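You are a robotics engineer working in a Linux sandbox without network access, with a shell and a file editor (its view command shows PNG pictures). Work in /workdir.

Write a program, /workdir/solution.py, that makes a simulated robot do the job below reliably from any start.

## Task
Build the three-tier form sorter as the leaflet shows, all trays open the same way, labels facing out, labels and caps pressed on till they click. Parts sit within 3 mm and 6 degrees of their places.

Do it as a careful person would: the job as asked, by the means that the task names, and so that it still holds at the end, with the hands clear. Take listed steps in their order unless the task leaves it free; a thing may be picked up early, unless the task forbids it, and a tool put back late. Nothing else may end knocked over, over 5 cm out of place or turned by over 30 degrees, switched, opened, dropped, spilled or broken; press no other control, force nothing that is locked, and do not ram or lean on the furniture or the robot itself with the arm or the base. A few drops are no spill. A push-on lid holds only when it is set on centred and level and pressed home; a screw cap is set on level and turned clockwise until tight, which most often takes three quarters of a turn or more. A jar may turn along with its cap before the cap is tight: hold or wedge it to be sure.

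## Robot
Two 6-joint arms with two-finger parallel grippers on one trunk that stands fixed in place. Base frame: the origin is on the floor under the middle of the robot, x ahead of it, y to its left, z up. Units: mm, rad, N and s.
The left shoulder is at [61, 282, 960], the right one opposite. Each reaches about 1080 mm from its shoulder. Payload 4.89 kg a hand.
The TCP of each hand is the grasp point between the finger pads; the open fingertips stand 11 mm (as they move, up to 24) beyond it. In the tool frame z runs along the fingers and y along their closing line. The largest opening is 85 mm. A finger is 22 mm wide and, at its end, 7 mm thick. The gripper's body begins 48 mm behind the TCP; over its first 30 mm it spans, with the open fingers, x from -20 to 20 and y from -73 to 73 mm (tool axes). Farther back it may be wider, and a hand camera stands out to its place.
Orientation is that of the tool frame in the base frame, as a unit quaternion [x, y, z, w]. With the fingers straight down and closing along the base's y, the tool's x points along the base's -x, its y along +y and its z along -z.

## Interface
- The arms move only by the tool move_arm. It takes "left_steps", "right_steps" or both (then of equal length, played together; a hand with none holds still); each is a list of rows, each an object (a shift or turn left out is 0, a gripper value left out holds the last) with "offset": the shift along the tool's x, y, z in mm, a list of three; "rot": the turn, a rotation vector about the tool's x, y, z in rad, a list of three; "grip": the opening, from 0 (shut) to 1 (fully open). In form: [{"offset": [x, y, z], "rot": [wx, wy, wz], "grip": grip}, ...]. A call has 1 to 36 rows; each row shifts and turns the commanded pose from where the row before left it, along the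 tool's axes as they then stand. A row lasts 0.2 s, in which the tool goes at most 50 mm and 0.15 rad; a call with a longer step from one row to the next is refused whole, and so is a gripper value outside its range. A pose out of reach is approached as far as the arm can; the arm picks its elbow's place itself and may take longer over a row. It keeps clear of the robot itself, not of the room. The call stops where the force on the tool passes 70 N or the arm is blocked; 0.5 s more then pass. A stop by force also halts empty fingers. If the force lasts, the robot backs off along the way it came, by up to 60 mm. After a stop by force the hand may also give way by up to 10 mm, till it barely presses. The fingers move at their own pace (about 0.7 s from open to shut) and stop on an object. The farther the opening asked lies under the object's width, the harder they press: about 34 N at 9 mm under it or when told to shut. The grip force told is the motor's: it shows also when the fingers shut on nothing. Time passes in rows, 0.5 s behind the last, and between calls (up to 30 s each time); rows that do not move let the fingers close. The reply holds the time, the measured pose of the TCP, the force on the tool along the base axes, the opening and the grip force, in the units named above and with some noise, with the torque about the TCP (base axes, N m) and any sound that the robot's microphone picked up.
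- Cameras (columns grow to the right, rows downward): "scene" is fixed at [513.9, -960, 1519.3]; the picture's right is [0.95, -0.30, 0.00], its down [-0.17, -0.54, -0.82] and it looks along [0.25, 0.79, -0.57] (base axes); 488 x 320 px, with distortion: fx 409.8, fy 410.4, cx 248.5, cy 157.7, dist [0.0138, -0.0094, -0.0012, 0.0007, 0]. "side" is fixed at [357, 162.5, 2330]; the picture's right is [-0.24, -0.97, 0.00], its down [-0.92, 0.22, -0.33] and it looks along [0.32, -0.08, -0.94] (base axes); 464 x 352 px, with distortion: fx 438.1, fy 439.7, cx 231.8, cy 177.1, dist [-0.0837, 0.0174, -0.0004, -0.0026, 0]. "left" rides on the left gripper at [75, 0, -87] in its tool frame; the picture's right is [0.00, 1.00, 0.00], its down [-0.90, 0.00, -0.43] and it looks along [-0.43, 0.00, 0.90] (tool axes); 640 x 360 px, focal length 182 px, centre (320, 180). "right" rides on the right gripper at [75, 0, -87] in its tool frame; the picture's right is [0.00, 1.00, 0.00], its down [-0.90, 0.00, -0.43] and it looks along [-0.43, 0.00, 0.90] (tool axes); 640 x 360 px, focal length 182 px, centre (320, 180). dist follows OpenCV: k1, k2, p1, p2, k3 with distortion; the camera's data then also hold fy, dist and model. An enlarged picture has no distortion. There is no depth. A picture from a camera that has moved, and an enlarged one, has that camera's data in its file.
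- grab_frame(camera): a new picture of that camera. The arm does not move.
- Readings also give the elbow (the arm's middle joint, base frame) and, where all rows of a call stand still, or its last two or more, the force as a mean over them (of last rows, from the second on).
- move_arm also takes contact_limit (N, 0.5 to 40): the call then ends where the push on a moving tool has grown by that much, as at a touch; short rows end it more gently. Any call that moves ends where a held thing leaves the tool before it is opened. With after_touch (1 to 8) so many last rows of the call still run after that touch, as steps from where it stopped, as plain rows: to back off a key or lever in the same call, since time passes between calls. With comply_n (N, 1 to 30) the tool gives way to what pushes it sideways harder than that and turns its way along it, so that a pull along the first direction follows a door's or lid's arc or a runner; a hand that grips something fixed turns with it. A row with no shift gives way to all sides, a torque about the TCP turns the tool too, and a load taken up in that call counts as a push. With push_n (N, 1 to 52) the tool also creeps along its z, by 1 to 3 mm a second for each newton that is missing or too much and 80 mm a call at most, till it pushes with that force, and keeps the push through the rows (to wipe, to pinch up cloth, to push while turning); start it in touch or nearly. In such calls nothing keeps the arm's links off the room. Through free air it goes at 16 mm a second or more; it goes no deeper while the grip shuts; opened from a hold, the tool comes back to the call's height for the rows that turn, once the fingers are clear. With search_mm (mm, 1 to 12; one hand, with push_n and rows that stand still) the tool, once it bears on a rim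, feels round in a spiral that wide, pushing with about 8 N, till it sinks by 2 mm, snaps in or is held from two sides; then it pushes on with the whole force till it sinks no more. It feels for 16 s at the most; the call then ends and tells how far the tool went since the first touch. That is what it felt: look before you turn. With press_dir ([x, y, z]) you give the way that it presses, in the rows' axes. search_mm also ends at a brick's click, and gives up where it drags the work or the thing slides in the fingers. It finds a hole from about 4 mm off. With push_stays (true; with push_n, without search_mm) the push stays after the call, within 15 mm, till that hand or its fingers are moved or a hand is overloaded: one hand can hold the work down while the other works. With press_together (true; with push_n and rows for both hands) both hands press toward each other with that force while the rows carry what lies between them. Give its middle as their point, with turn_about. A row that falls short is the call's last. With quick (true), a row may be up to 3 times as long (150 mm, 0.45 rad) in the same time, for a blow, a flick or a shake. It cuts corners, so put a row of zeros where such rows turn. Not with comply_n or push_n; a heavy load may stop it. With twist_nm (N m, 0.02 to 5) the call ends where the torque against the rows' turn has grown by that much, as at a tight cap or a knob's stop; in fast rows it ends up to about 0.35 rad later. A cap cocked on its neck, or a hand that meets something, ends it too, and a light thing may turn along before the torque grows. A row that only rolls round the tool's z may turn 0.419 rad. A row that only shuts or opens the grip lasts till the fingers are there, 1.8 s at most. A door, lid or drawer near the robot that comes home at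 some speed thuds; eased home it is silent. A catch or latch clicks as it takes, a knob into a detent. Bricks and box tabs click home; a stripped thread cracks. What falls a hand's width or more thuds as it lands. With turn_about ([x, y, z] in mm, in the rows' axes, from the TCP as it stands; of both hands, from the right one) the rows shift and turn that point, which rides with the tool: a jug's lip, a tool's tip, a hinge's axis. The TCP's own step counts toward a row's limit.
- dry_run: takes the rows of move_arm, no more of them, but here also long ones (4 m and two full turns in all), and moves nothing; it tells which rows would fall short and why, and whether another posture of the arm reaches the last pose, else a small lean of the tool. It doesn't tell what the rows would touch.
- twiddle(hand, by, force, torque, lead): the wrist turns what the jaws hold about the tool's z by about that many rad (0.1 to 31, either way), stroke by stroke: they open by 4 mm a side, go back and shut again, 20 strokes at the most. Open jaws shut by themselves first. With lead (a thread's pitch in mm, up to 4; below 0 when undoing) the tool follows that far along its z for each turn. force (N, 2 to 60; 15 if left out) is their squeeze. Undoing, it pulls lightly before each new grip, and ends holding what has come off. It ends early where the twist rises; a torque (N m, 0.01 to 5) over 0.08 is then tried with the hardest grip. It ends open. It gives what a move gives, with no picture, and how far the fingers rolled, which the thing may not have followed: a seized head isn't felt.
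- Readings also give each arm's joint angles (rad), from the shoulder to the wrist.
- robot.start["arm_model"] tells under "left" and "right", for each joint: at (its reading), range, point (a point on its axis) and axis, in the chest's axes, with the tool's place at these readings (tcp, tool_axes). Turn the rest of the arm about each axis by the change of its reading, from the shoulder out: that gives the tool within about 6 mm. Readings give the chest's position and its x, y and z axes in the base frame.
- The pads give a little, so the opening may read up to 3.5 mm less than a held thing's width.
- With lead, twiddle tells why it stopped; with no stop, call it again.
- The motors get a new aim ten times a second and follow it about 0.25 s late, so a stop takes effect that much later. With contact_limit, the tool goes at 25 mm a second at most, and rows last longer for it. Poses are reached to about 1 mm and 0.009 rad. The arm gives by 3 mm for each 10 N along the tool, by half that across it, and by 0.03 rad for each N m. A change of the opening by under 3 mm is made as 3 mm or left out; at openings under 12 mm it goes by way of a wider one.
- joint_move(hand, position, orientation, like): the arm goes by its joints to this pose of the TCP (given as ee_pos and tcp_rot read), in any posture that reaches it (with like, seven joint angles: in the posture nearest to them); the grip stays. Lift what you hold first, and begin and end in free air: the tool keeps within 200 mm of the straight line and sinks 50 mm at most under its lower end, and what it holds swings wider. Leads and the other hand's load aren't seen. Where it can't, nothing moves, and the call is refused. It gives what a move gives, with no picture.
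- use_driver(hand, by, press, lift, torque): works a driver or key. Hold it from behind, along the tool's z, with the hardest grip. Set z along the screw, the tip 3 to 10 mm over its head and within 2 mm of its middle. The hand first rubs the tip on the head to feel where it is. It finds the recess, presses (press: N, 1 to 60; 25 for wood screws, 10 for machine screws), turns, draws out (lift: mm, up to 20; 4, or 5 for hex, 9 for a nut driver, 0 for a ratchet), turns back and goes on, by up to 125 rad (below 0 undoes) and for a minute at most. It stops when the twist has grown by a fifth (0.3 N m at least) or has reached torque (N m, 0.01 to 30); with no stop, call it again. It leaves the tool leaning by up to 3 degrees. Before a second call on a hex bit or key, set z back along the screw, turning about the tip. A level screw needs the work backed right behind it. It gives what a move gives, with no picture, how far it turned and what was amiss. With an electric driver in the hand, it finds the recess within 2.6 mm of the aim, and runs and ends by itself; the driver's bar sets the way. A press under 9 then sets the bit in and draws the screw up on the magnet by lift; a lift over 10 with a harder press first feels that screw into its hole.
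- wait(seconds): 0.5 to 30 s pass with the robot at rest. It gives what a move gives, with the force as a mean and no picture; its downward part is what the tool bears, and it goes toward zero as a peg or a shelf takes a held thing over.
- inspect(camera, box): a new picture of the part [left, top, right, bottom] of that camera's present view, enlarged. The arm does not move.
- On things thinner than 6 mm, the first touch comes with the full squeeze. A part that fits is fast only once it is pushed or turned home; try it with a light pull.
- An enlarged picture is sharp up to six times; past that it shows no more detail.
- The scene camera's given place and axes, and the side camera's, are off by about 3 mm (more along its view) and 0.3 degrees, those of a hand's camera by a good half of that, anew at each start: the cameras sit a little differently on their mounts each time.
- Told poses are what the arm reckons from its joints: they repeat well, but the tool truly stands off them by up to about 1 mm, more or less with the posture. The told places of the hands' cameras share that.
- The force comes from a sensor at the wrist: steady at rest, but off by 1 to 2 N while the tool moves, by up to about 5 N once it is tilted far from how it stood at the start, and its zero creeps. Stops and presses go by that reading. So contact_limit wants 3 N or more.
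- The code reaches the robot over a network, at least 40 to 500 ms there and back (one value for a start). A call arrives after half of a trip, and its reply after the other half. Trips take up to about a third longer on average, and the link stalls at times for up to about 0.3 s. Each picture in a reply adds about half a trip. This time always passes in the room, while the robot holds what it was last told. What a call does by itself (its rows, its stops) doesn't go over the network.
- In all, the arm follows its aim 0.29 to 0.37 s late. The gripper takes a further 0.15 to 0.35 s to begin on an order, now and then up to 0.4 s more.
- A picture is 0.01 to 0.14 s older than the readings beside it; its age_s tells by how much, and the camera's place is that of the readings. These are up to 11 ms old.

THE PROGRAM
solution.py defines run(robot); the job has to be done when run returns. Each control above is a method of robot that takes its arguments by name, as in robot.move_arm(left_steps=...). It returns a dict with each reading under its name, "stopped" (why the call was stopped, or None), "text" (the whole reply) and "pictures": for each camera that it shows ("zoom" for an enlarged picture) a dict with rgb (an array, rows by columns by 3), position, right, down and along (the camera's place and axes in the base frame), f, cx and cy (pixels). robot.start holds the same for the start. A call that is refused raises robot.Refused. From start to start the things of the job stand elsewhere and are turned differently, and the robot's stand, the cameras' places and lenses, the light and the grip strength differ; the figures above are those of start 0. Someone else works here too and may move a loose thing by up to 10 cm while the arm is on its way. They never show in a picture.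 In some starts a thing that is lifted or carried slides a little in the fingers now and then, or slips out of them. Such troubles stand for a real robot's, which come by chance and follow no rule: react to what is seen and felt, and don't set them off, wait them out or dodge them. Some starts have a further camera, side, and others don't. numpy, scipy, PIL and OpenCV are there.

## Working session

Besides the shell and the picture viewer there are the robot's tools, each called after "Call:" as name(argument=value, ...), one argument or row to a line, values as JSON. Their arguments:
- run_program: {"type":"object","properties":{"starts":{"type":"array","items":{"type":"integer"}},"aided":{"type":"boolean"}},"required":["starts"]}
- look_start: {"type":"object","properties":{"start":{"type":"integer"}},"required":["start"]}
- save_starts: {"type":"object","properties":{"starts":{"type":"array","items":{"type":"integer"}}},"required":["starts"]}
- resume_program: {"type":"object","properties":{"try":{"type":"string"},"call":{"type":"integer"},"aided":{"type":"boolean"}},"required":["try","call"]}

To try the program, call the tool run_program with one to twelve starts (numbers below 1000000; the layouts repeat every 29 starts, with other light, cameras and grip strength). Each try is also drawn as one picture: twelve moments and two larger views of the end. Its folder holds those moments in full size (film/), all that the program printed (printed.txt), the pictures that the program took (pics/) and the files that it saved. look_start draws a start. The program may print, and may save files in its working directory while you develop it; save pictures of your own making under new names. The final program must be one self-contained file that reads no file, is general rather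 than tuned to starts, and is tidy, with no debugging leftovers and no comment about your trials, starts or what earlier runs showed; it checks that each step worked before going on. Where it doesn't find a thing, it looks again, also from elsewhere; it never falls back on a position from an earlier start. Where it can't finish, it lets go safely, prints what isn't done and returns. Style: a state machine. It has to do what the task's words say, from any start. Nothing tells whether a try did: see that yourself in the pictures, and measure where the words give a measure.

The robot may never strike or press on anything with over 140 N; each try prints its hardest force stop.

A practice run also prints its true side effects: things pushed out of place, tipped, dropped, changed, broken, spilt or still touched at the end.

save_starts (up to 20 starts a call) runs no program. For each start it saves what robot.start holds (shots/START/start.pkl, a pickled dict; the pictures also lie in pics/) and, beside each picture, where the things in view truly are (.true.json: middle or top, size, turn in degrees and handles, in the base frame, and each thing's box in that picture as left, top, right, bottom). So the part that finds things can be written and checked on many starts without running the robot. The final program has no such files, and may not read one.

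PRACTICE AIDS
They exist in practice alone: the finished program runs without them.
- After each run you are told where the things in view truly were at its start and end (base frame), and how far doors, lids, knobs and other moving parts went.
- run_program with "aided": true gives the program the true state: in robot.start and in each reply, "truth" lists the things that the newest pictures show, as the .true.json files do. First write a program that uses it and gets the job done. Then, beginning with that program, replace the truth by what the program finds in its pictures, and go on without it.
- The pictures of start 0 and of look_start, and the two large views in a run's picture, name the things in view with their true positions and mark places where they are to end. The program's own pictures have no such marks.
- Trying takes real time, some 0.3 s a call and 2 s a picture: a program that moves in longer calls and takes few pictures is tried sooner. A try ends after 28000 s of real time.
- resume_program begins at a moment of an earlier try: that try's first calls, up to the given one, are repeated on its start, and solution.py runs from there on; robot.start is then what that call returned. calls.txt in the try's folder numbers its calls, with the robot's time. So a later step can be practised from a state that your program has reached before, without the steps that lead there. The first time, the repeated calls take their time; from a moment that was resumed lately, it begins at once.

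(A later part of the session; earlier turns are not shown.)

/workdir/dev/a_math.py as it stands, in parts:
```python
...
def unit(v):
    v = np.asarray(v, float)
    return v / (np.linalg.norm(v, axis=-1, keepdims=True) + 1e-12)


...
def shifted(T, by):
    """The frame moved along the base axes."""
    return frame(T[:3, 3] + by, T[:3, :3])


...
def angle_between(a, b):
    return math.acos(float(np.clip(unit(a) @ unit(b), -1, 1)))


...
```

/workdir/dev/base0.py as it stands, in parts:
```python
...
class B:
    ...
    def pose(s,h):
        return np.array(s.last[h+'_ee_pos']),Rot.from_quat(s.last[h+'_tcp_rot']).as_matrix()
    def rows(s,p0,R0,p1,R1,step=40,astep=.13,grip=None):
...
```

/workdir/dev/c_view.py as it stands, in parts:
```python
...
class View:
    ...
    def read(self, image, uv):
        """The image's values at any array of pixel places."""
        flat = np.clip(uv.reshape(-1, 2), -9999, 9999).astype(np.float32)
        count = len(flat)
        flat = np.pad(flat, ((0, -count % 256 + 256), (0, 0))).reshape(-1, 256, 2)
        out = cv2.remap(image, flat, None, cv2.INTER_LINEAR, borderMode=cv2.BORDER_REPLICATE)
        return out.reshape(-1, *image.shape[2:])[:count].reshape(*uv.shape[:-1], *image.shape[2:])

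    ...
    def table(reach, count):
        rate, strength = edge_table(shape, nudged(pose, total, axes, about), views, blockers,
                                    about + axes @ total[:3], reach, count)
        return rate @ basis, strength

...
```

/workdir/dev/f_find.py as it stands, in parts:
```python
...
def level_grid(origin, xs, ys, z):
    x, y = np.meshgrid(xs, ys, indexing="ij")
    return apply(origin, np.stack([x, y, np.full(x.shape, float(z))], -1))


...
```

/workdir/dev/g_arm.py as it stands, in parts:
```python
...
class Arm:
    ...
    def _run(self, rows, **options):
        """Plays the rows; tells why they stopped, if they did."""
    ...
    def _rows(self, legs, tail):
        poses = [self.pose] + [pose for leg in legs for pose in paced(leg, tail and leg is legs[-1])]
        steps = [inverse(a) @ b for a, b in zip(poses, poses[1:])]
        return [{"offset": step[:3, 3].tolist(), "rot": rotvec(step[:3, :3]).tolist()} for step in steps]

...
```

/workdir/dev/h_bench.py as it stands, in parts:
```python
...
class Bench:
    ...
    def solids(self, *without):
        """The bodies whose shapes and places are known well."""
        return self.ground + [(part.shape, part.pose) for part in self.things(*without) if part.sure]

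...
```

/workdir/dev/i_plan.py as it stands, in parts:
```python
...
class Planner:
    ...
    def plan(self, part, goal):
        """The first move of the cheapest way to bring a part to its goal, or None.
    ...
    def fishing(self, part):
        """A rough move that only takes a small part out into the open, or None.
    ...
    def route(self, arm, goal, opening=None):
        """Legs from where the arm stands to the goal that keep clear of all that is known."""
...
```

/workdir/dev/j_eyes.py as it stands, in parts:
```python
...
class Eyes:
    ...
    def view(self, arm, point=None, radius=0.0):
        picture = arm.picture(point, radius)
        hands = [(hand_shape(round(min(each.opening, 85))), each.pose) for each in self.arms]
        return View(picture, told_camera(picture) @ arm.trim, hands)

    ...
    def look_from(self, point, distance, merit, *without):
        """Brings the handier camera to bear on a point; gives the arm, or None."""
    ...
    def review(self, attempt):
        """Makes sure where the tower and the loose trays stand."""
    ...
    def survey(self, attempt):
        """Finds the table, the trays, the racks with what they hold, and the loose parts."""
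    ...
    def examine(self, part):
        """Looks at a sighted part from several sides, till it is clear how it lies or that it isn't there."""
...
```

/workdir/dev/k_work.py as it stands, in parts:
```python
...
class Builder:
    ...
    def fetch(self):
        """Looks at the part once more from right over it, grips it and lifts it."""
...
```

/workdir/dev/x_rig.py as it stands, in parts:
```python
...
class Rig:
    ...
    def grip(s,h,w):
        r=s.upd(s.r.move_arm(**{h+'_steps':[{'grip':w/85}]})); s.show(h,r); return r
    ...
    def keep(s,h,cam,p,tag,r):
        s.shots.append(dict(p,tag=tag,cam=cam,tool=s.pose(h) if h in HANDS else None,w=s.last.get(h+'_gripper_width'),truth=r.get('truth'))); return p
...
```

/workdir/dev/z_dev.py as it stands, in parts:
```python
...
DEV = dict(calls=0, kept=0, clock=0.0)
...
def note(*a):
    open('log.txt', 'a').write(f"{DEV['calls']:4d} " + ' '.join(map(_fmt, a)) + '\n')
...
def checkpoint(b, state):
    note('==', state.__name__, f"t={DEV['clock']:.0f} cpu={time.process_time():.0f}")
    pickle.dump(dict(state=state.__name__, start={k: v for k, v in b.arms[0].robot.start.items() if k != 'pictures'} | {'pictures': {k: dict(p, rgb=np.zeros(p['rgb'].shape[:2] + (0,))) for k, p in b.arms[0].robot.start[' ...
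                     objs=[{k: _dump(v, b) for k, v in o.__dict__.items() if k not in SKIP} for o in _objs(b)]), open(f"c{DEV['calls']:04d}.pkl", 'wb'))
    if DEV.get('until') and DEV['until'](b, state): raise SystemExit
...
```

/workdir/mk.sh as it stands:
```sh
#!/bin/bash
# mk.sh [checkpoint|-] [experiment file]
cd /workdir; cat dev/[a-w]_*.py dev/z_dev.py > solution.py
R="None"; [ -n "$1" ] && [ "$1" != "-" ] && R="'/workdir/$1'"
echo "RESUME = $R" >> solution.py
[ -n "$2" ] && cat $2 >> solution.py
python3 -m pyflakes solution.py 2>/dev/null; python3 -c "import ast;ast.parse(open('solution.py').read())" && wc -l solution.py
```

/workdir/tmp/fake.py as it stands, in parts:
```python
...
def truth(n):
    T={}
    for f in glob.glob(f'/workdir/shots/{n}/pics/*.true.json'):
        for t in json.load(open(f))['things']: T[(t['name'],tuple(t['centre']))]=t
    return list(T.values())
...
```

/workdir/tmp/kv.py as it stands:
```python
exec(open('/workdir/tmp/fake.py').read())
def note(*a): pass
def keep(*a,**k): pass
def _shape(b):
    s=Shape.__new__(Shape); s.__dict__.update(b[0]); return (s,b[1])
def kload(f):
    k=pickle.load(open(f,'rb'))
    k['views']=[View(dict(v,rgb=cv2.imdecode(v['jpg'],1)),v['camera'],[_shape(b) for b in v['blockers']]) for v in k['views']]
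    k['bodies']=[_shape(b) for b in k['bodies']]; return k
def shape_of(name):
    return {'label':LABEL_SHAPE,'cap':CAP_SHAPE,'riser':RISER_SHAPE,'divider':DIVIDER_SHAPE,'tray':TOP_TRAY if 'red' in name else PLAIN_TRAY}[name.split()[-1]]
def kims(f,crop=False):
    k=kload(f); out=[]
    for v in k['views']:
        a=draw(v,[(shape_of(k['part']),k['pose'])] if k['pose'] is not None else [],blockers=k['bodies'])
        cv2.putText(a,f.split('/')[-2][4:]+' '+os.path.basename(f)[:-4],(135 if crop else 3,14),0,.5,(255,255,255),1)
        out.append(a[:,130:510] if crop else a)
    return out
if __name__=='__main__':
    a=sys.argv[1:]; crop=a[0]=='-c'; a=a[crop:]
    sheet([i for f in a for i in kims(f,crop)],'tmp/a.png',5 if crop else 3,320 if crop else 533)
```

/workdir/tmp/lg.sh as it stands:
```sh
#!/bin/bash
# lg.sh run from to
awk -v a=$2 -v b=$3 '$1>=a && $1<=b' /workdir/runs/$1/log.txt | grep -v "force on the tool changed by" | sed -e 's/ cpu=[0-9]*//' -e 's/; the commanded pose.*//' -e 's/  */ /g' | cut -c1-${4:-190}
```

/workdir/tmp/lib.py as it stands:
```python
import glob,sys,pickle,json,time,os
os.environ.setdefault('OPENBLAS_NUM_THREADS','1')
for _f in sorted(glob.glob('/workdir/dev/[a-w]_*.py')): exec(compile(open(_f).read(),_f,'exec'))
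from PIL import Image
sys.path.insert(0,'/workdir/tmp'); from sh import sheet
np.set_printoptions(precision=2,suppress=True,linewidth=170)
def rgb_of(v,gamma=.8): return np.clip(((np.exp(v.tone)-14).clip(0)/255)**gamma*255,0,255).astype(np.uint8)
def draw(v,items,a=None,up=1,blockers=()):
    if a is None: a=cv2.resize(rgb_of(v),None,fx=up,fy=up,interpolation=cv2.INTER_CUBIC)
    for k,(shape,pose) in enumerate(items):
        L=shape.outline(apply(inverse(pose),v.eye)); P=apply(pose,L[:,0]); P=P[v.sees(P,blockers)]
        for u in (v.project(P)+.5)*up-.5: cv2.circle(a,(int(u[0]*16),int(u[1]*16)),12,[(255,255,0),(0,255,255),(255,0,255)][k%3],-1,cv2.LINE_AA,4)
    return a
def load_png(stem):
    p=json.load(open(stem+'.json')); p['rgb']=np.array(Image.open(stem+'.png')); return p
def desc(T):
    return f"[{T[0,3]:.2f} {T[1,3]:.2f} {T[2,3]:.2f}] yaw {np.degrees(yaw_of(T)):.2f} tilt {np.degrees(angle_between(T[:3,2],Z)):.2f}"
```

```bash
cd /workdir && n=$(grep -n 'left the tool' runs/020_start0/log.txt | tail -1 | cut -d: -f2 | awk '{print $1}'); tmp/lg.sh 020_start0 $((n-8)) 999 | grep -v '== ' | head -40; echo; tail -22 runs/020_start23/log.txt | cut -c1-170 | grep -v "force on"
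```

```text
 405 plan cap 2.45 1.30 3.76 1.95
 405 move front left cap on the red tray right 2.45 18.00 True <808.2 -341.6 794.1 x[-0.98 -0.03 0.2 ] z[-0.19 -0.01 -0.98]> <752.1 149.4 935.0 x[ 0.99 -0.11 0. ] z[0. 0. 1.]>
 407 refit cap [0.1 -0.2 -0.1] [-0.0 -0.0 -0.0] 0.90 85 0.92
 410 gripped False [-0.2 0.6 -0.1] [0.002 0.002 0.002] 18.00 [0.6 0.6 -0.7]
 412 reply {'stopped': 'stopped in row 19 (right hand): the held thing left the tool
 412 SETBACK the right arm fell short: stopped in row 19 (right hand): the held thing left the tool
 417 refit red tray [0.7 0.2 -0.4] [0.0 -0.0 -0.001] 0.79 672 1.00
 422 sighting cap 1 [780.8 131.2 751.0]
 422 sighting cap 1 [750.9 103.6 751.9]
 422 sighting cap 1 [772.1 4.5 751.7]
 422 sighting cap 1 [745.0 -17.1 758.9]
 422 sighting cap 1 [853.5 55.0 827.8]
 422 sighting cap 1 [879.2 38.5 827.9]
 422 sighting cap 1 [888.7 -44.5 752.9]
 422 sighting cap 1 [840.9 -52.4 747.9]
 429 unrecognised cap [780.8 131.2 751.0] 1.19
 429 sighting cap 1 [736.7 151.1 765.2]
 429 sighting cap 1 [738.2 99.3 827.6]
 429 unrecognised cap [750.9 103.6 751.9] None
 435 unrecognised cap [750.9 103.6 751.9] 0.35
 435 sighting cap 1 [733.4 91.4 827.2]
 435 sighting cap 1 [735.8 149.6 846.3]
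 435 sighting cap 1 [743.7 71.8 751.9]
 435 sighting cap 1 [739.7 150.8 758.0]
 439 sighting cap 3 [726.2 145.5 862.6]
 439 sighting cap 2 [708.7 58.2 756.2]
 439 sighting cap 2 [736.0 151.4 760.1]
 439 sighting cap 2 [996.5 309.0 748.7]
 439 sighting cap 1 [916.6 23.6 830.4]
 439 sighting cap 1 [783.8 33.7 751.2]
 445 recognised cap <727.3 114.6 877.2 x[-0.91 -0.37 -0.19] z[ 0.18 0.07 -0.98]> 1.66 0.03 False True
 447 unrecognised cap [727.3 114.6 877.2] 1.23
 447 sighting cap 4 [742.6 152.4 764.0]
 447 sighting cap 2 [739.9 146.0 849.3]
 447 sighting cap 1 [745.3 81.7 751.9]
 447 sighting cap 1 [759.7 132.2 827.3]
 447 sighting cap 1 [755.0 158.8 936.2]
 447 sighting cap 1 [730.1 103.7 827.7]
 447 sighting cap 1 [734.4 136.2 826.9]
 447 sighting cap 1 [865.8 107.3 827.4]

 645 sighting cap 1 [725.9 176.7 851.6]
 645 sighting cap 1 [717.5 176.0 919.0]
 645 sighting cap 1 [912.1 188.6 845.1]
 645 sighting cap 1 [912.2 188.0 767.3]
 645 == choose t=1303 cpu=159
 645 == examine t=1303 cpu=159
 651 unrecognised cap [725.9 176.7 851.6] 1.02
 651 sighting cap 2 [736.0 119.3 827.2]
 651 sighting cap 2 [734.9 191.9 781.1]
 651 sighting cap 1 [939.5 388.5 748.6]
 651 sighting cap 1 [729.6 184.8 860.9]
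 651 == choose t=1310 cpu=161
 651 == examine t=1310 cpu=161
 657 unrecognised cap [736.0 119.3 827.2] 1.05
 657 sighting cap 1 [725.7 180.1 915.3]
 657 sighting cap 1 [730.4 182.9 781.1]
 657 sighting cap 1 [721.4 58.7 901.6]
 657 == choose t=1326 cpu=164
 657 == search t=1326 cpu=164
 661 sighting cap 1 [734.7 111.2 751.5]
 661 == choose t=1334 cpu=165
 661 == give_up t=1334 cpu=165
```

```bash
cd /workdir && python3 tmp/kv.py runs/020_start2/k0223_refit.pkl runs/020_start2/k0237_refit.pkl runs/020_start2/k0241_refit.pkl && sed -n 215,230p runs/020_start2/calls.txt | cut -c1-200
```

```text
215 456.9 s inspect
216 458.5 s move_arm
217 460.3 s move_arm
218 462.0 s move_arm
219 463.7 s move_arm
220 468.9 s move_arm
221 470.1 s move_arm
222 470.3 s grab_frame
223 470.6 s inspect
224 472.3 s move_arm
225 473.5 s move_arm
226 474.6 s move_arm
227 476.7 s move_arm
228 477.9 s move_arm
229 479.0 s move_arm
230 482.4 s move_arm
```

View /workdir/tmp/a.png

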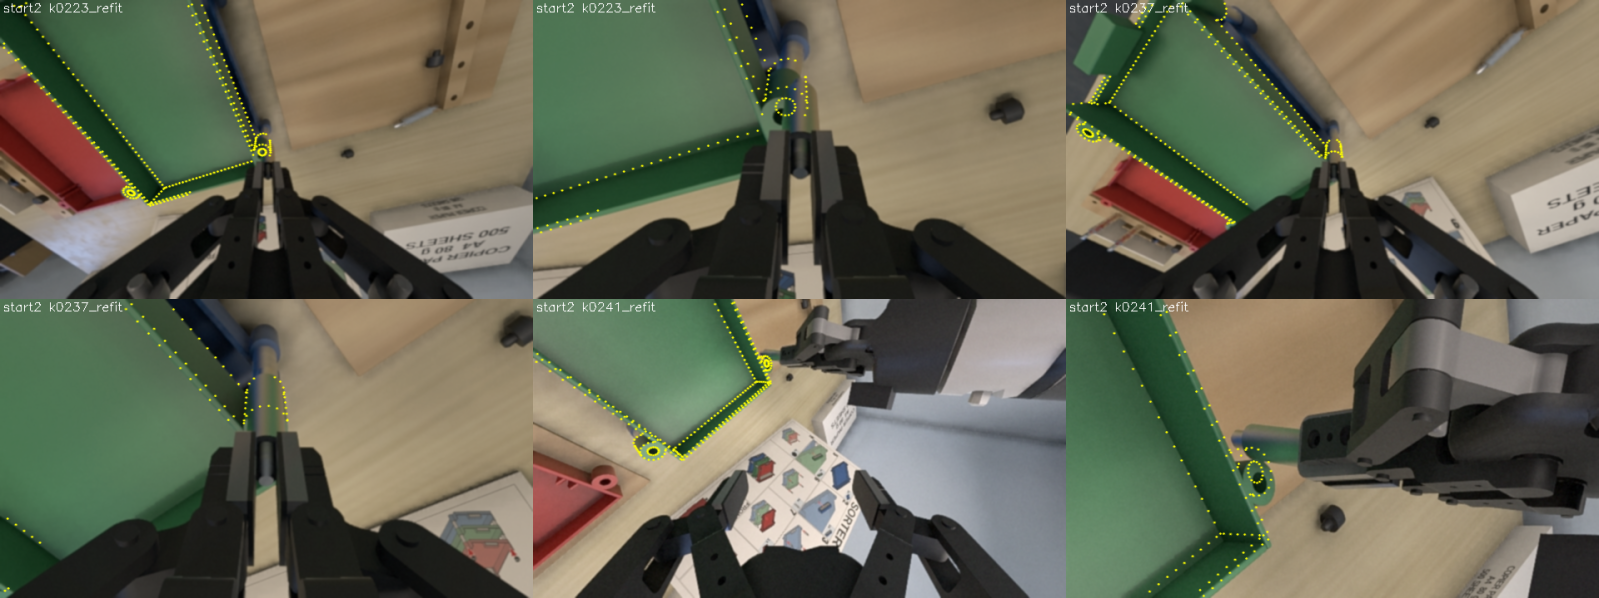

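```bash
cd /workdir && python3 tmp/kv.py runs/020_start2/k0241_hand.pkl runs/020_start2/k0253_hand.pkl && python3 - <<'E'
exec(open('/workdir/tmp/kv.py').read().split("if __name__")[0])
for f in ('k0223','k0241','k0253'):
    k=kload(f'/workdir/runs/020_start2/{f}_hand.pkl'); print(desc(k['tool']),desc(k['prior']),desc(k['pose']))
E
tmp/lg.sh 020_start2 262 300 | grep -v '== ' | grep -v 'stops so far' | head -20
```

```text
[865.69 78.49 919.65] yaw 160.43 tilt 179.47 [866.41 78.24 903.59] yaw -99.57 tilt 0.34 [865.44 78.57 903.24] yaw -99.57 tilt 0.25
[869.28 73.06 912.94] yaw 139.80 tilt 179.92 [868.96 73.30 896.53] yaw -120.21 tilt 0.23 [869.55 72.75 895.94] yaw -120.24 tilt 3.04
[872.33 70.34 919.16] yaw 138.87 tilt 179.33 [872.19 70.55 902.75] yaw -121.13 tilt 0.40 [871.11 71.39 901.87] yaw -121.13 tilt 1.47
 265 refit green tray [0.5 0.3 0.0] [0.0 -0.0 -0.0] 0.82 543 0.99
 265 refit red tray [-0.1 0.7 -0.0] [-0.0 0.0 -0.003] 0.87 631 1.00
 269 reply {'stopped': 'stopped in row 2 (left hand): the force on the tool passed its limit at 77 N (the readings are from after the stop)
 269 SETBACK the left arm fell short: stopped in row 2 (left hand): the force on the tool passed its limit at 77 N (the readings are from after the stop)
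 274 refit green tray [-0.3 -0.4 -0.0] [0.0 -0.0 -0.001] 0.81 543 1.00
 274 refit red tray [-0.4 -0.6 -0.1] [0.0 0.0 0.003] 0.80 624 1.00
 278 SETBACK the left arm fell short: None
 283 refit green tray [-0.4 0.0 0.0] [0.0 -0.0 0.001] 0.81 523 0.99
 283 refit red tray [-0.183 -0.015 -0.032] [-0.0 -0.0 0.002] 0.87 629 1.00
 286 down True [-0.2 0.0 7.4] [-0.005 -0.001 -0.005] [0.2 -1.2 0.1]
 295 recognised riser <732.5 350.9 768.4 x[ 0.13 0.53 -0.84] z[0.21 0.81 0.54]> 1.53 1.27 False False
 295 plan riser 1.69 1.04 2.73 1.36
 295 move rear left riser on the green tray left 1.69 14.00 True <734.1 357.2 793.8 x[0.24 0.97 0.05] z[ 0.01 0.05 -1. ]> <872.5 70.3 872.0 x[ 1. -0.02 0. ] z[0. 0. 1.]>
 298 refit riser [-0.2 -0.6 0.0] [0.001 -0.0 0.007] 0.75 111 1.00
```

View /workdir/tmp/a.png

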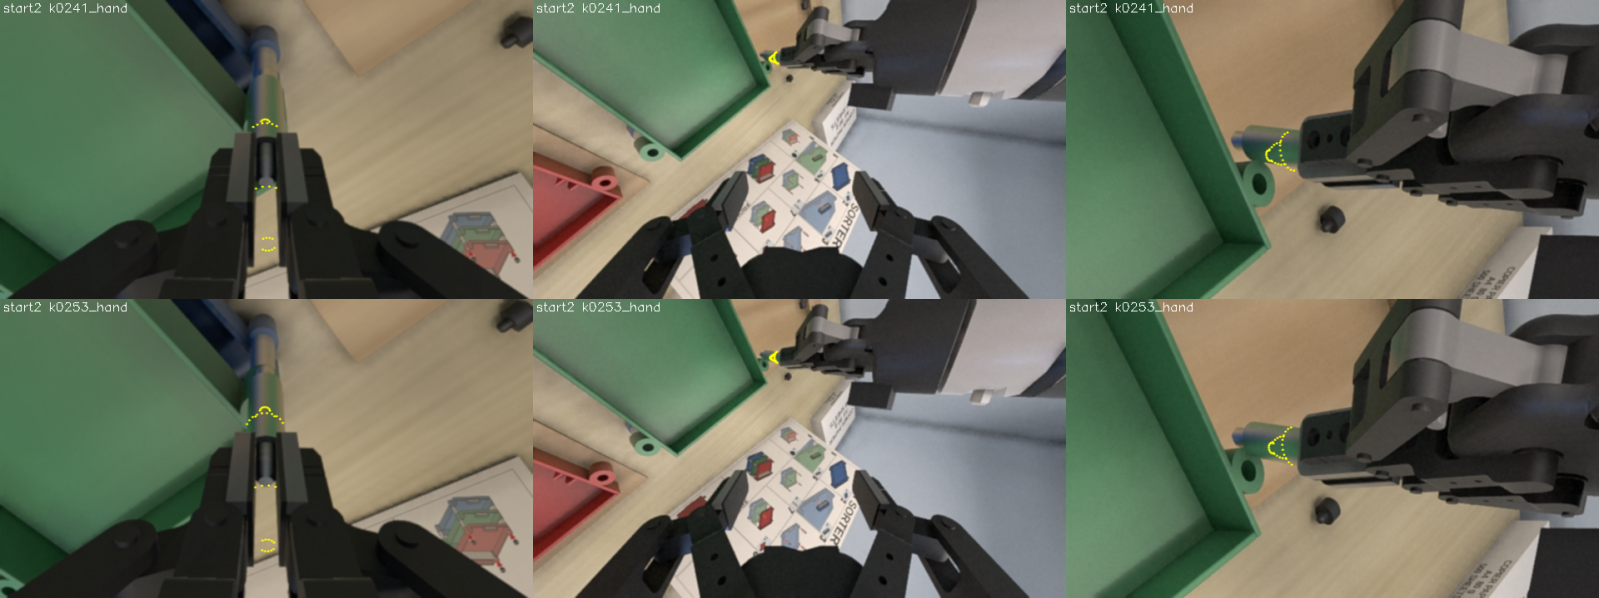

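```bash
cd /workdir && ls runs/020_start0 | grep -v '\.pkl$'; for s in 0 1 2 3 5 6 8 9 11 12 15 23; do echo $s $(stat -c %y runs/020_start$s/log.txt | cut -c12-19) $(stat -c %y runs/020_start$s/c0000.pkl | cut -c12-19) $(tail -1 runs/020_start$s/calls.txt) $(grep '==' runs/020_start$s/log.txt | tail -1 | sed 's/.*cpu/cpu/'); done; ls runs/020_start{2,6,9,3}/k*search* | awk -F/ '{a[$2]=a[$2]" "substr($3,2,4)} END{for(k in a)print k,substr(a[k],1,80)}'; du -sh runs
```

```text
calls.txt
film.png
log.txt
printed.txt
solution.py
0 16:48:29 16:03:13 840 1672.0 s inspect cpu=245
1 16:45:11 16:03:13 664 1426.1 s move_arm cpu=201
2 16:41:53 16:03:53 822 1630.4 s inspect cpu=88
3 16:36:10 16:03:55 722 1396.4 s inspect cpu=77
5 16:35:46 16:03:13 493 1093.3 s move_arm cpu=105
6 16:36:30 16:03:55 678 1514.9 s inspect cpu=69
8 16:32:31 16:03:33 446 901.2 s move_arm cpu=93
9 16:39:32 16:03:34 794 1674.9 s inspect cpu=86
11 16:44:02 16:03:33 508 1252.0 s move_arm cpu=75
12 16:35:38 16:03:33 496 986.4 s move_arm cpu=95
15 16:24:22 16:03:52 267 593.6 s move_arm cpu=50
23 16:40:15 16:03:13 661 1334.7 s inspect cpu=165
020_start2  0347 0351 0355 0359 0363 0368 0373 0379 0384 0385 0390 0395 0404 0408 0412 0417
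020_start3  0308 0312 0316 0320 0324 0328 0329 0333 0335 0339 0343 0347 0351 0361 0365 0369
020_start6  0245 0249 0251 0255 0261 0266 0267 0271 0275 0279 0283 0289 0293 0294 0298 0303
020_start9  0060 0275 0279 0281 0285 0290 0295 0296 0300 0307 0312 0317 0322 0326 0332 0336
1.5G	runs
```

```bash
cd /workdir && tail -150 runs/020_start1/log.txt | grep -E 'plan|move|recog|fishing|gripped|down' | grep -v reply | cut -c1-200 | head -24; for s in 11 12; do echo $s; grep -B9 -m1 SETBACK runs/020_start$s/log.txt | grep -v reply | grep -v == | cut -c1-150; done
```

```text
 483 move front right cap on the red tray left 2.27 18.00 False <668.1 91.4 767.4 x[-1.  0.  0.] z[ 0.  0. -1.]> None
 488 gripped False [0.2 0.2 -0.2] [-0.004 0.001 0.004] 17.50 [0.4 -0.1 1.4]
 490 == set_down t=1025 cpu=116
 492 down True [0.1 0.3 -8.2] [-0.0 -0.003 0.003] [-0.1 -0.3 1.1]
 500 recognised cap <654.7 215.8 747.0 x[-0.55  0.83  0.  ] z[ 0.  0. -1.]> 2.64 0.19 False False
 500 plan cap inf 0.44 inf 2.10
 500 fishing cap 2.27
 500 move front right cap on the red tray left 2.27 18.00 False <654.7 215.8 767.4 x[-1.  0.  0.] z[ 0.  0. -1.]> None
 505 gripped False [-0.2 0.3 -0.1] [-0.004 -0.005 -0.0] 17.80 [-0.1 0.0 1.7]
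 507 == set_down t=1067 cpu=125
 509 down True [-1.1 0.5 -8.0] [0.001 -0.007 -0.006] [0.0 -0.7 2.0]
 517 recognised cap <653.8 216.1 747.0 x[-1.   -0.09 -0.  ] z[ 0.  0. -1.]> 2.60 0.17 False False
 517 plan cap inf 0.44 inf 2.10
 517 fishing cap 2.27
 517 move front right cap on the red tray left 2.27 18.00 False <653.8 216.1 767.4 x[-0.94 -0.34  0.  ] z[ 0.  0. -1.]> None
 522 gripped False [0.6 -0.1 0.2] [-0.0 -0.001 -0.003] 17.80 [0.0 -0.8 1.1]
 524 == set_down t=1108 cpu=134
 526 down True [0.3 0.5 -8.6] [-0.0 -0.0 -0.002] [-0.1 -0.3 2.4]
 534 recognised cap <654.6 216.0 747.0 x[-0.98  0.21  0.  ] z[-0. -0. -1.]> 2.63 0.24 False False
 534 plan cap inf 0.44 inf 2.10
 534 fishing cap 2.27
 534 move front right cap on the red tray left 2.27 18.00 False <654.6 216.0 767.4 x[-0.94 -0.34  0.  ] z[ 0.  0. -1.]> None
 539 gripped False [-0.3 0.3 0.2] [-0.001 0.001 -0.003] 17.80 [0.1 -0.5 1.1]
 541 == set_down t=1148 cpu=143
11
 141 in hand green tray [-0.2 0.8 0.8] [-0.02 0.008 -0.009] 0.72 0.72 623
 142 over [-0.4 0.1 17.9] [0.005 0.0 0.005] [0.3 0.1 -3.1]
 143 down True [-0.1 0.1 12.8] [0.001 -0.002 0.005] [0.2 -0.1 -3.0]
 144 searched [7.6 -3.6 6.6] [-1.0 2.0 6.5]
 148 refit green tray [-0.4 -2.0 2.6] [-0.039 0.039 0.014] 0.48 459 1.00
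 148 SETBACK the green tray is not seen in its seat
12
 124 in hand green tray [-0.5 -0.6 -0.2] [-0.018 -0.004 0.005] 0.69 0.69 636
 125 over [0.4 0.2 18.4] [-0.001 0.004 -0.003] [-0.4 0.6 -2.1]
 126 down True [-0.1 0.8 10.4] [-0.002 0.008 -0.003] [-0.4 0.8 -2.9]
 127 searched [2.0 1.0 2.0] [-0.6 0.6 -1.7]
 130 refit green tray [1.8 -0.2 1.9] [-0.029 0.041 0.021] 0.55 455 1.00
 130 SETBACK the green tray is not seen in its seat
```

```bash
cd /workdir && cat > tmp/hs.py <<'E'
import re,glob,sys,numpy as np,collections
np.set_printoptions(precision=3,suppress=True,linewidth=200)
D=collections.defaultdict(list)
for f in sorted(glob.glob(f'/workdir/runs/{sys.argv[1]}_start*/log.txt')):
    for l in open(f):
        m=re.match(r'\s*(\d+) in hand (.*?) \[(.*?)\] \[(.*?)\] (.*)',l)
        if m:
            v=np.array((m[3]+' '+m[4]+' '+m[5]).split()[:9],float); k=m[2].split()[-1]; D[k].append(v)
            if np.abs(v[:3]).max()>2.5 or abs(v[4])>.09 or v[7]>v[6]+.1 or v[6]<.4: print(f.split('/')[-2][4:],l.strip())
for k,v in D.items(): v=np.array(v); print(k,len(v),'med',np.median(v,0),'mad',1.5*np.median(abs(v-np.median(v,0)),0)[:7])
E
python3 tmp/hs.py 020; grep -h 'down True' runs/020_*/log.txt | awk '{gsub(/[\[\]]/,""); if ($6>3) n++; t++} END{print n,t}'; grep -B4 -h ' searched' runs/020_*/log.txt | grep -E 'down|searched' | cut -c1-60 | paste - - | head -30
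```

```text
start0 210 in hand green label [0.9 0.0 2.7] [0.002 -0.003 -0.001] 0.96 0.97 97
start0 306 in hand red tray [-0.5 0.1 3.9] [0.028 0.011 0.008] 0.75 0.76 780
start0 370 in hand cap [-0.6 -0.0 -0.0] [-0.001 -0.002 -0.0] 0.52 0.65 84
start11 78 in hand riser [-0.1 -0.2 1.1] [0.0 0.011 -0.0] 0.56 0.67 92
start11 163 in hand green tray [-5.6 0.9 -6.0] [-0.017 0.073 -0.015] 0.46 0.74 612
start12 145 in hand green tray [-2.6 0.2 -2.8] [-0.01 0.07 0.002] 0.66 0.76 630
start12 227 in hand riser [-0.6 -0.1 0.3] [-0.008 0.002 -0.002] 0.61 0.72 99
start15 95 in hand riser [-0.1 0.2 0.6] [0.002 0.011 -0.0] 0.62 0.73 93
start2 193 in hand green label [-1.8 -0.0 0.3] [0.0 0.027 0.0] 0.81 0.92 68
start2 223 in hand riser [1.0 0.0 0.3] [0.001 0.001 0.0] 0.38 0.38 28
start2 241 in hand riser [0.1 0.0 0.6] [0.002 -0.057 0.0] 0.34 0.48 89
start2 253 in hand riser [0.9 -0.1 0.9] [0.001 0.031 -0.0] 0.24 0.37 98
start2 306 in hand riser [-0.7 -0.1 0.5] [0.001 -0.002 0.001] 0.61 0.72 104
start2 337 in hand riser [-0.125 -0.131 -0.086] [0.003 -0.0 -0.0] 0.59 0.71 91
start23 105 in hand riser [-0.3 0.2 0.3] [-0.001 0.012 0.0] 0.67 0.78 93
start23 138 in hand green tray [4.0 -1.2 9.4] [-0.018 -0.007 -0.01] 0.56 0.81 346
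start23 242 in hand riser [-0.7 -0.2 0.4] [-0.003 0.009 0.0] 0.69 0.79 91
start23 488 in hand cap [-0.5 -0.0 0.5] [-0.001 0.001 0.0] 0.44 0.55 91
start3 239 in hand riser [0.3 0.0 -0.5] [0.001 -0.005 0.0] 0.63 0.74 53
start8 222 in hand riser [-0.1 0.4 0.6] [0.002 0.019 -0.0] 0.56 0.69 92
label 69 med [-0.5    0.     0.6    0.    -0.003  0.     0.92   0.91  97.   ] mad [0.75  0.    0.75  0.003 0.036 0.003 0.06 ]
riser 92 med [-0.1    0.     0.139  0.001  0.007  0.     0.65   0.675 92.   ] mad [0.375 0.3   0.358 0.003 0.007 0.    0.075]
tray 26 med [  0.1     0.25   -0.05   -0.011   0.002  -0.001   0.71    0.72  633.   ] mad [0.45  0.75  0.75  0.01  0.007 0.005 0.06 ]
divider 8 med [-0.293 -0.009 -0.244 -0.003  0.009 -0.002  0.95   0.96  70.   ] mad [0.299 0.061 0.214 0.007 0.013 0.005 0.067]
cap 31 med [-0.4    0.     0.5   -0.001  0.001  0.     0.53   0.55  89.   ] mad [0.45  0.    0.482 0.002 0.009 0.002 0.075]
14 247
 143 down True [-0.1 0.1 12.8] [0.001 -0.002 0.005] [0.2 -0.	 144 searched [7.6 -3.6 6.6] [-1.0 2.0 6.5]
 165 down True [-0.0 0.1 12.0] [-0.004 -0.003 -0.002] [-0.2 	 166 searched [0.2 0.2 10.1] [0.2 0.9 5.4]
 176 down True [-0.1 -0.3 12.7] [-0.008 -0.003 -0.003] [-0.4	 177 searched [-0.0 1.8 11.0] [-0.3 0.2 5.1]
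 190 down True [-0.0 0.0 12.8] [0.0 0.003 0.001] [-0.4 0.4 -	 191 searched [-0.5 0.4 12.9] [0.4 0.8 4.9]
 205 down True [0.0 0.3 12.4] [0.001 0.0 -0.003] [-0.1 0.6 -	 206 searched [0.2 0.8 12.4] [-1.2 0.6 4.9]
 345 down True [0.8 -0.2 11.9] [0.003 -0.011 -0.002] [-0.4 0	 346 searched [1.2 0.1 0.0] [1.4 1.1 5.4]
 126 down True [-0.1 0.8 10.4] [-0.002 0.008 -0.003] [-0.4 0	 127 searched [2.0 1.0 2.0] [-0.6 0.6 -1.7]
 181 down True [-0.1 -0.5 9.6] [0.001 -0.003 0.002] [-1.1 -0	 182 searched [-1.5 3.1 7.4] [-1.0 -3.1 7.0]
 193 down True [0.2 -0.5 7.8] [-0.001 -0.005 -0.0] [-0.8 -0.	 194 searched [2.5 2.8 7.5] [-3.1 -2.4 6.7]
 210 down True [0.5 -0.1 7.0] [-0.002 -0.001 -0.004] [-1.3 -	 211 searched [2.9 2.0 6.8] [-2.0 -2.1 6.5]
 226 down True [-0.7 -0.4 9.0] [-0.002 -0.007 -0.001] [-1.5 	 227 searched [1.0 2.5 8.3] [-2.1 -1.5 6.3]
  53 down True [0.0 0.1 9.6] [0.0 0.005 0.002] [-1.0 0.3 -0.	  54 searched [-0.8 0.6 0.9] [-1.3 0.0 2.0]
```

```bash
cd /workdir && grep -n 'left the tool' runs/020_start23/log.txt | cut -c1-60; ls runs/020_start{0,23}/k*search* | awk -F/ '{a[$2]=a[$2]" "substr($3,2,4)} END{for(k in a)print k,substr(a[k],1,80)}'; head -c 700 shots/0/pics/000_left.true.json; python3 tmp/kv.py runs/020_start0/k0422_search.pkl $(ls runs/020_start23/k*search* | sed -n 2p) runs/020_start2/k0347_search.pkl runs/020_start6/k0245_search.pkl runs/020_start9/k0275_search.pkl runs/020_start3/k0308_search.pkl
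```

```text
399: 417    reply {'stopped': 'stopped in row 14 (right hand
400: 417 SETBACK the right arm fell short: stopped in row 14
438: 463    reply {'stopped': 'stopped in row 32 (right hand
439: 463 SETBACK the right arm fell short: stopped in row 32
020_start23  0427 0473 0509 0519 0535 0541 0552 0564 0574 0590 0603 0607 0635 0645 0661
020_start0  0422 0439 0492 0614 0624 0634 0675 0749 0759 0774 0779 0789 0805 0830 0840
{"time_s": 0.0, "things": [{"name": "blue form tray", "centre": [830.0, 50.0, 758.0], "size": [201.0, 234.0, 36.0], "yaw": -96.0, "tilt": 0, "foot_top_z": [740.0, 776.0], "box": [131, 138, 254, 248]}, {"name": "riser", "centre": [713.0, 444.0, 784.0], "size": [14.0, 14.0, 68.0], "yaw": -93.0, "tilt": 0, "foot_top_z": [750.0, 818.0], "box": [403, 142, 425, 157]}, {"name": "riser", "centre": [672.0, -347.0, 784.0], "size": [14.0, 14.0, 68.0], "yaw": -88.0, "tilt": 0, "foot_top_z": [750.0, 818.0]}, {"name": "riser", "centre": [759.0, 442.0, 784.0], "size": [14.0, 14.0, 68.0], "yaw": -93.0, "tilt": 0, "foot_top_z": [750.0, 818.0], "box": [397, 166, 416, 184]}, {"name": "riser", "centre": [943.0,
```

View /workdir/tmp/a.png

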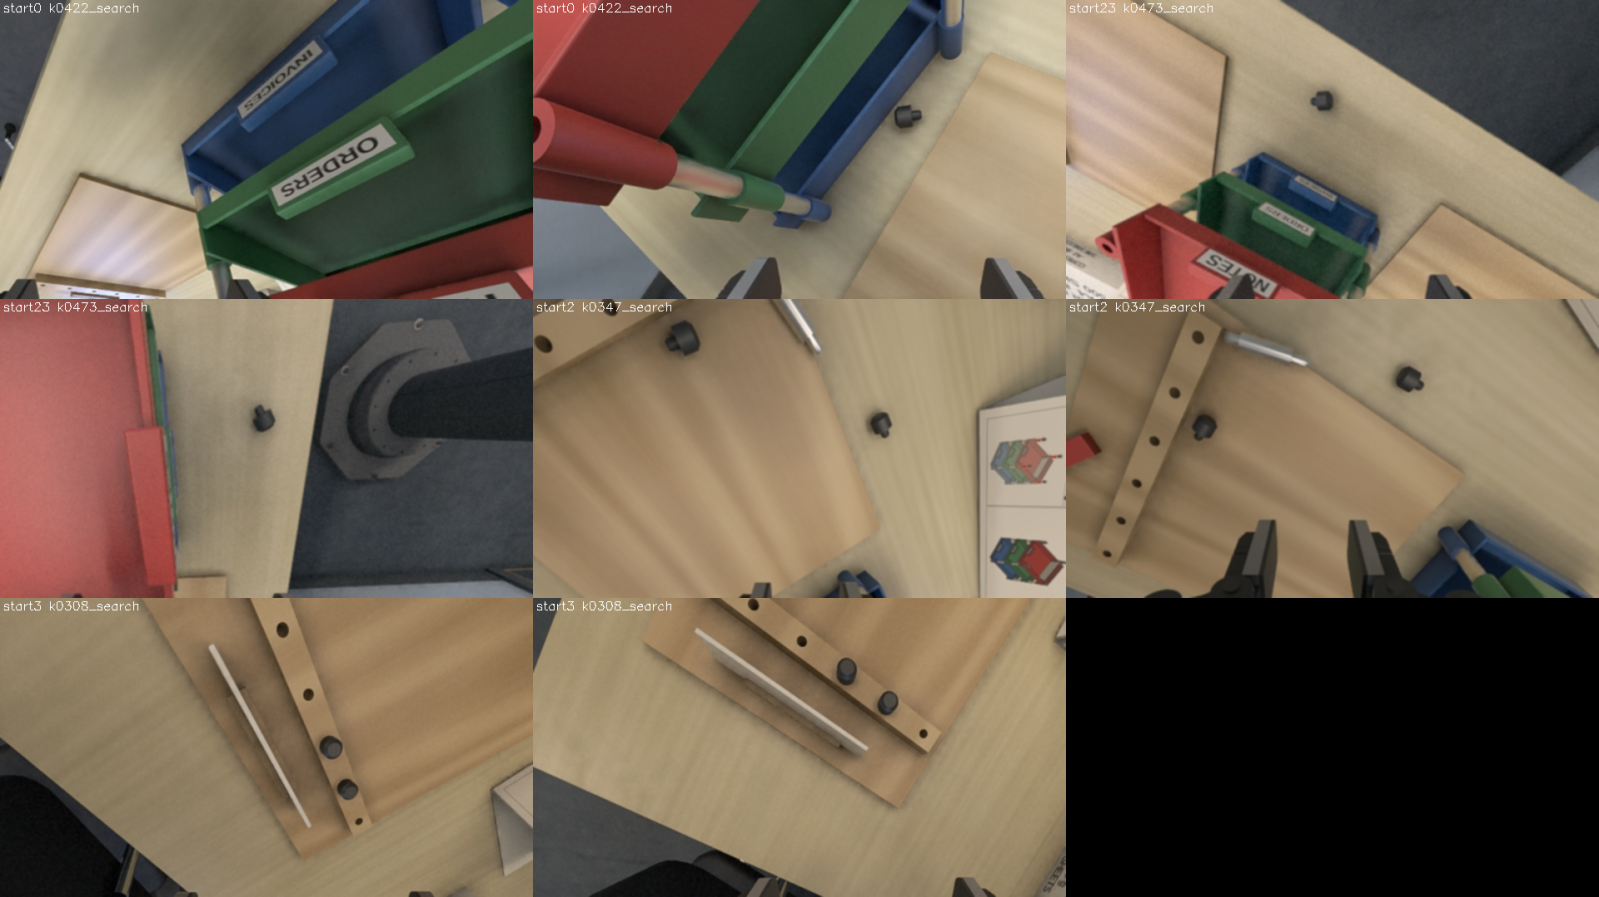

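```bash
cd /workdir && grep stock runs/020_start2/log.txt | grep riser | cut -c1-45,80-120; python3 - <<'E'
exec(open('/workdir/tmp/fake.py').read())
for n in range(29):
    T=truth(n); r=[t for t in T if t['name']=='riser']
    odd=[(t['centre'],t['tilt']) for t in r if t['tilt']>5 or abs(t['centre'][2]-784)>2]
    print(n,len(r),odd,end=' | ')
print(); print(collections.Counter(t['name'] for n in range(29) for t in truth(n)))
E
grep -E 'move .*riser|SETBACK|left the' runs/020_start2/log.txt | awk '$1<345' | grep -v 'reply' | cut -c1-110 | grep -v SETBACK; grep 'left the tool' runs/020_start2/log.txt | cut -c1-40
```

```text
  16 stock riser <671.6 -410.8 784.2 x[ 1.   360 1.00
  16 stock riser <717.4 -412.0 784.3 x[ 1.   473 1.00
  16 stock riser <763.1 -413.4 784.5 x[ 1.   540 1.00
  16 stock riser <900.2 -418.2 784.2 x[ 1.   320 1.00
  25 stock riser <689.1 370.5 784.0 x[ 1.   -21 1.00
  25 stock riser <735.1 368.7 784.0 x[ 1.   -1.00
  25 stock riser <781.0 366.9 784.1 x[ 1.   -1.00
  25 stock riser <919.3 361.3 783.9 x[ 1.   -1.00
0 8 [] | 1 8 [] | 2 8 [] | 3 8 [] | 4 8 [] | 5 8 [] | 6 8 [] | 7 8 [] | 8 8 [] | 9 8 [] | 10 8 [] | 11 8 [] | 12 8 [] | 13 8 [] | 14 8 [] | 15 8 [] | 16 8 [] | 17 8 [] | 18 8 [] | 19 8 [] | 20 8 [] | 21 8 [] | 22 8 [] | 23 8 [] | 24 8 [] | 25 8 [] | 26 8 [] | 27 8 [] | 28 8 [] | 
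Counter({'riser': 232, 'blue form tray': 29, 'green form tray': 29, 'red form tray': 29, 'divider': 29, 'blue label clip': 29, 'green label clip': 29, 'red label clip': 29, 'corner cap': 29})
  86 move rear left riser on the blue tray left 0.95 14.00 True <919.3 361.3 799.3 x[-0.21 -0.98  0.  ] z[-0. 
  99 move rear left riser on the blue tray left 0.93 14.00 True <781.0 366.9 799.5 x[-0.79 -0.61  0.  ] z[-0. 
 114 move rear right riser on the blue tray right 0.80 14.00 True <900.2 -418.2 799.7 x[ 0.47 -0.88  0.  ] z[ 
 131 move front left riser on the blue tray left 0.90 14.00 True <689.1 370.5 799.5 x[ 0.74 -0.67  0.  ] z[ 0.
 146 move front right riser on the blue tray right 0.80 14.00 True <671.6 -410.8 799.7 x[-0.79 -0.62  0.  ] z[
 211 move rear left riser on the green tray left 0.91 14.00 True <735.1 368.7 799.4 x[-0.21 -0.98  0.  ] z[-0.
 295 move rear left riser on the green tray left 1.69 14.00 True <734.1 357.2 793.8 x[0.24 0.97 0.05] z[ 0.01 
 311 move rear right riser on the green tray right 0.80 14.00 True <763.1 -413.4 799.9 x[0.79 0.62 0.  ] z[ 0.
 327 move front left riser on the green tray right 0.80 14.00 True <717.4 -412.0 799.8 x[ 0.47 -0.88  0.  ] z[
  94    reply {'stopped': 'stopped in ro
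  94 SETBACK the left arm fell short: st
```

```bash
cd /workdir && cat > tmp/x4.py <<'E'
def experiment(b, state):
    b.survey(); B=b.bench; rng=np.random.default_rng(int(abs(B.table[1,3])*100)); T={}
    def seen():
        for t in DEV['last'].get('truth') or []: T[(t['name'],tuple(t['centre']))]=t
    def drop(part, step):
        goal=B.goal(step)
        if not part.sure: b.eyes.examine(part)
        mv=b.planner.plan(part, shifted(goal,30*Z)) if part.shape.size>33 else b.planner.fishing(part)
        if mv is None: return
        b.part,b.move=part,mv; b.fetch(); a=mv.arm
        f=rng.uniform(.3,1.25); p=part.pose[:3,3]; to=p+min(f,1)*(goal[:3,3]-p); to[2]=max(goal[2,3]+50,860)
        if part in B.labels: to=B.trays[B.labels.index(part)].pose[:3,3]+(rng.uniform(-90,30),rng.uniform(-40,40),90)
        legs=b.planner.route(a, shifted(a.pose,to-p)); rows=a._rows(legs,False); rows[max(len(rows)-4,0)]['grip']=1.0
        a.load=None; a._run(rows); b.robot.wait(seconds=3); note('DROP',part.name,to); part.pose=None; part.sure=False
    S=B.steps; rs=[s for s in S if 'riser' in s.name]
    jobs=[(r,rs[2*(k%4)+(r.pose[1,3]<0)]) for k,r in enumerate(B.risers)]+[(B.divider,next(s for s in S if s.name=='divider'))]+[(l,S[0]) for l in B.labels]
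    for part,step in jobs:
        try:
            if part.pose is not None: drop(part,step)
        except Setback as e:
            note('SETBACK',e)
            for a in b.arms:
                if a.load is not None: a.load.pose=None; a.load=None; a.grip(60)
    b.eyes.review(0); seen()
    for spot in level_grid(B.table,(110,330),np.arange(-1080,-100,190),10).reshape(-1,3):
        views=[]
        for lean in (-.35,.35):
            wanted=unit(Z+lean*B.table[:3,0]+.15*np.sign(spot[1])*Y)
            arm=b.eyes.look_from(spot,280,lambda way:6*way@wanted)
            if arm is not None: views.append(b.eyes.view(arm,spot,135)); seen()
        keep('search',part='riser',views=views,bodies=B.solids(),pose=None,spot=spot)
    L=[t for t in T.values() if 'tray' not in t['name'] and 'cap' not in t['name']]
    json.dump(list(T.values()),open('truth.json','w')); checkpoint(b,b.choose); done=[]
    for t in sorted(L,key=lambda t:t['centre'][1]):
        point=np.array(t['centre'])+rng.uniform(-8,8,3)*(1,1,.4); views=[]
        if any(n==t['name'] and np.linalg.norm(np.array(c)-t['centre'])<8 for n,c in done): continue
        done.append((t['name'],t['centre']))
        for _ in range(3):
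            arm=b.eyes.look_from(point,185,lambda way:2*min([angle_between(way,v.eye-point) for v in views]+[.9])-2*abs(angle_between(way,Z)-.62))
            if arm is None: break
            views.append(b.eyes.view(arm,point,95 if t['name']=='divider' else 62))
        keep('examine',part=t['name'].replace(' clip',''),point=point,views=views,bodies=B.solids(),pose=None,truth=t)
    raise SystemExit
E
./mk.sh - tmp/x4.py
```

```text
2168 solution.py
```

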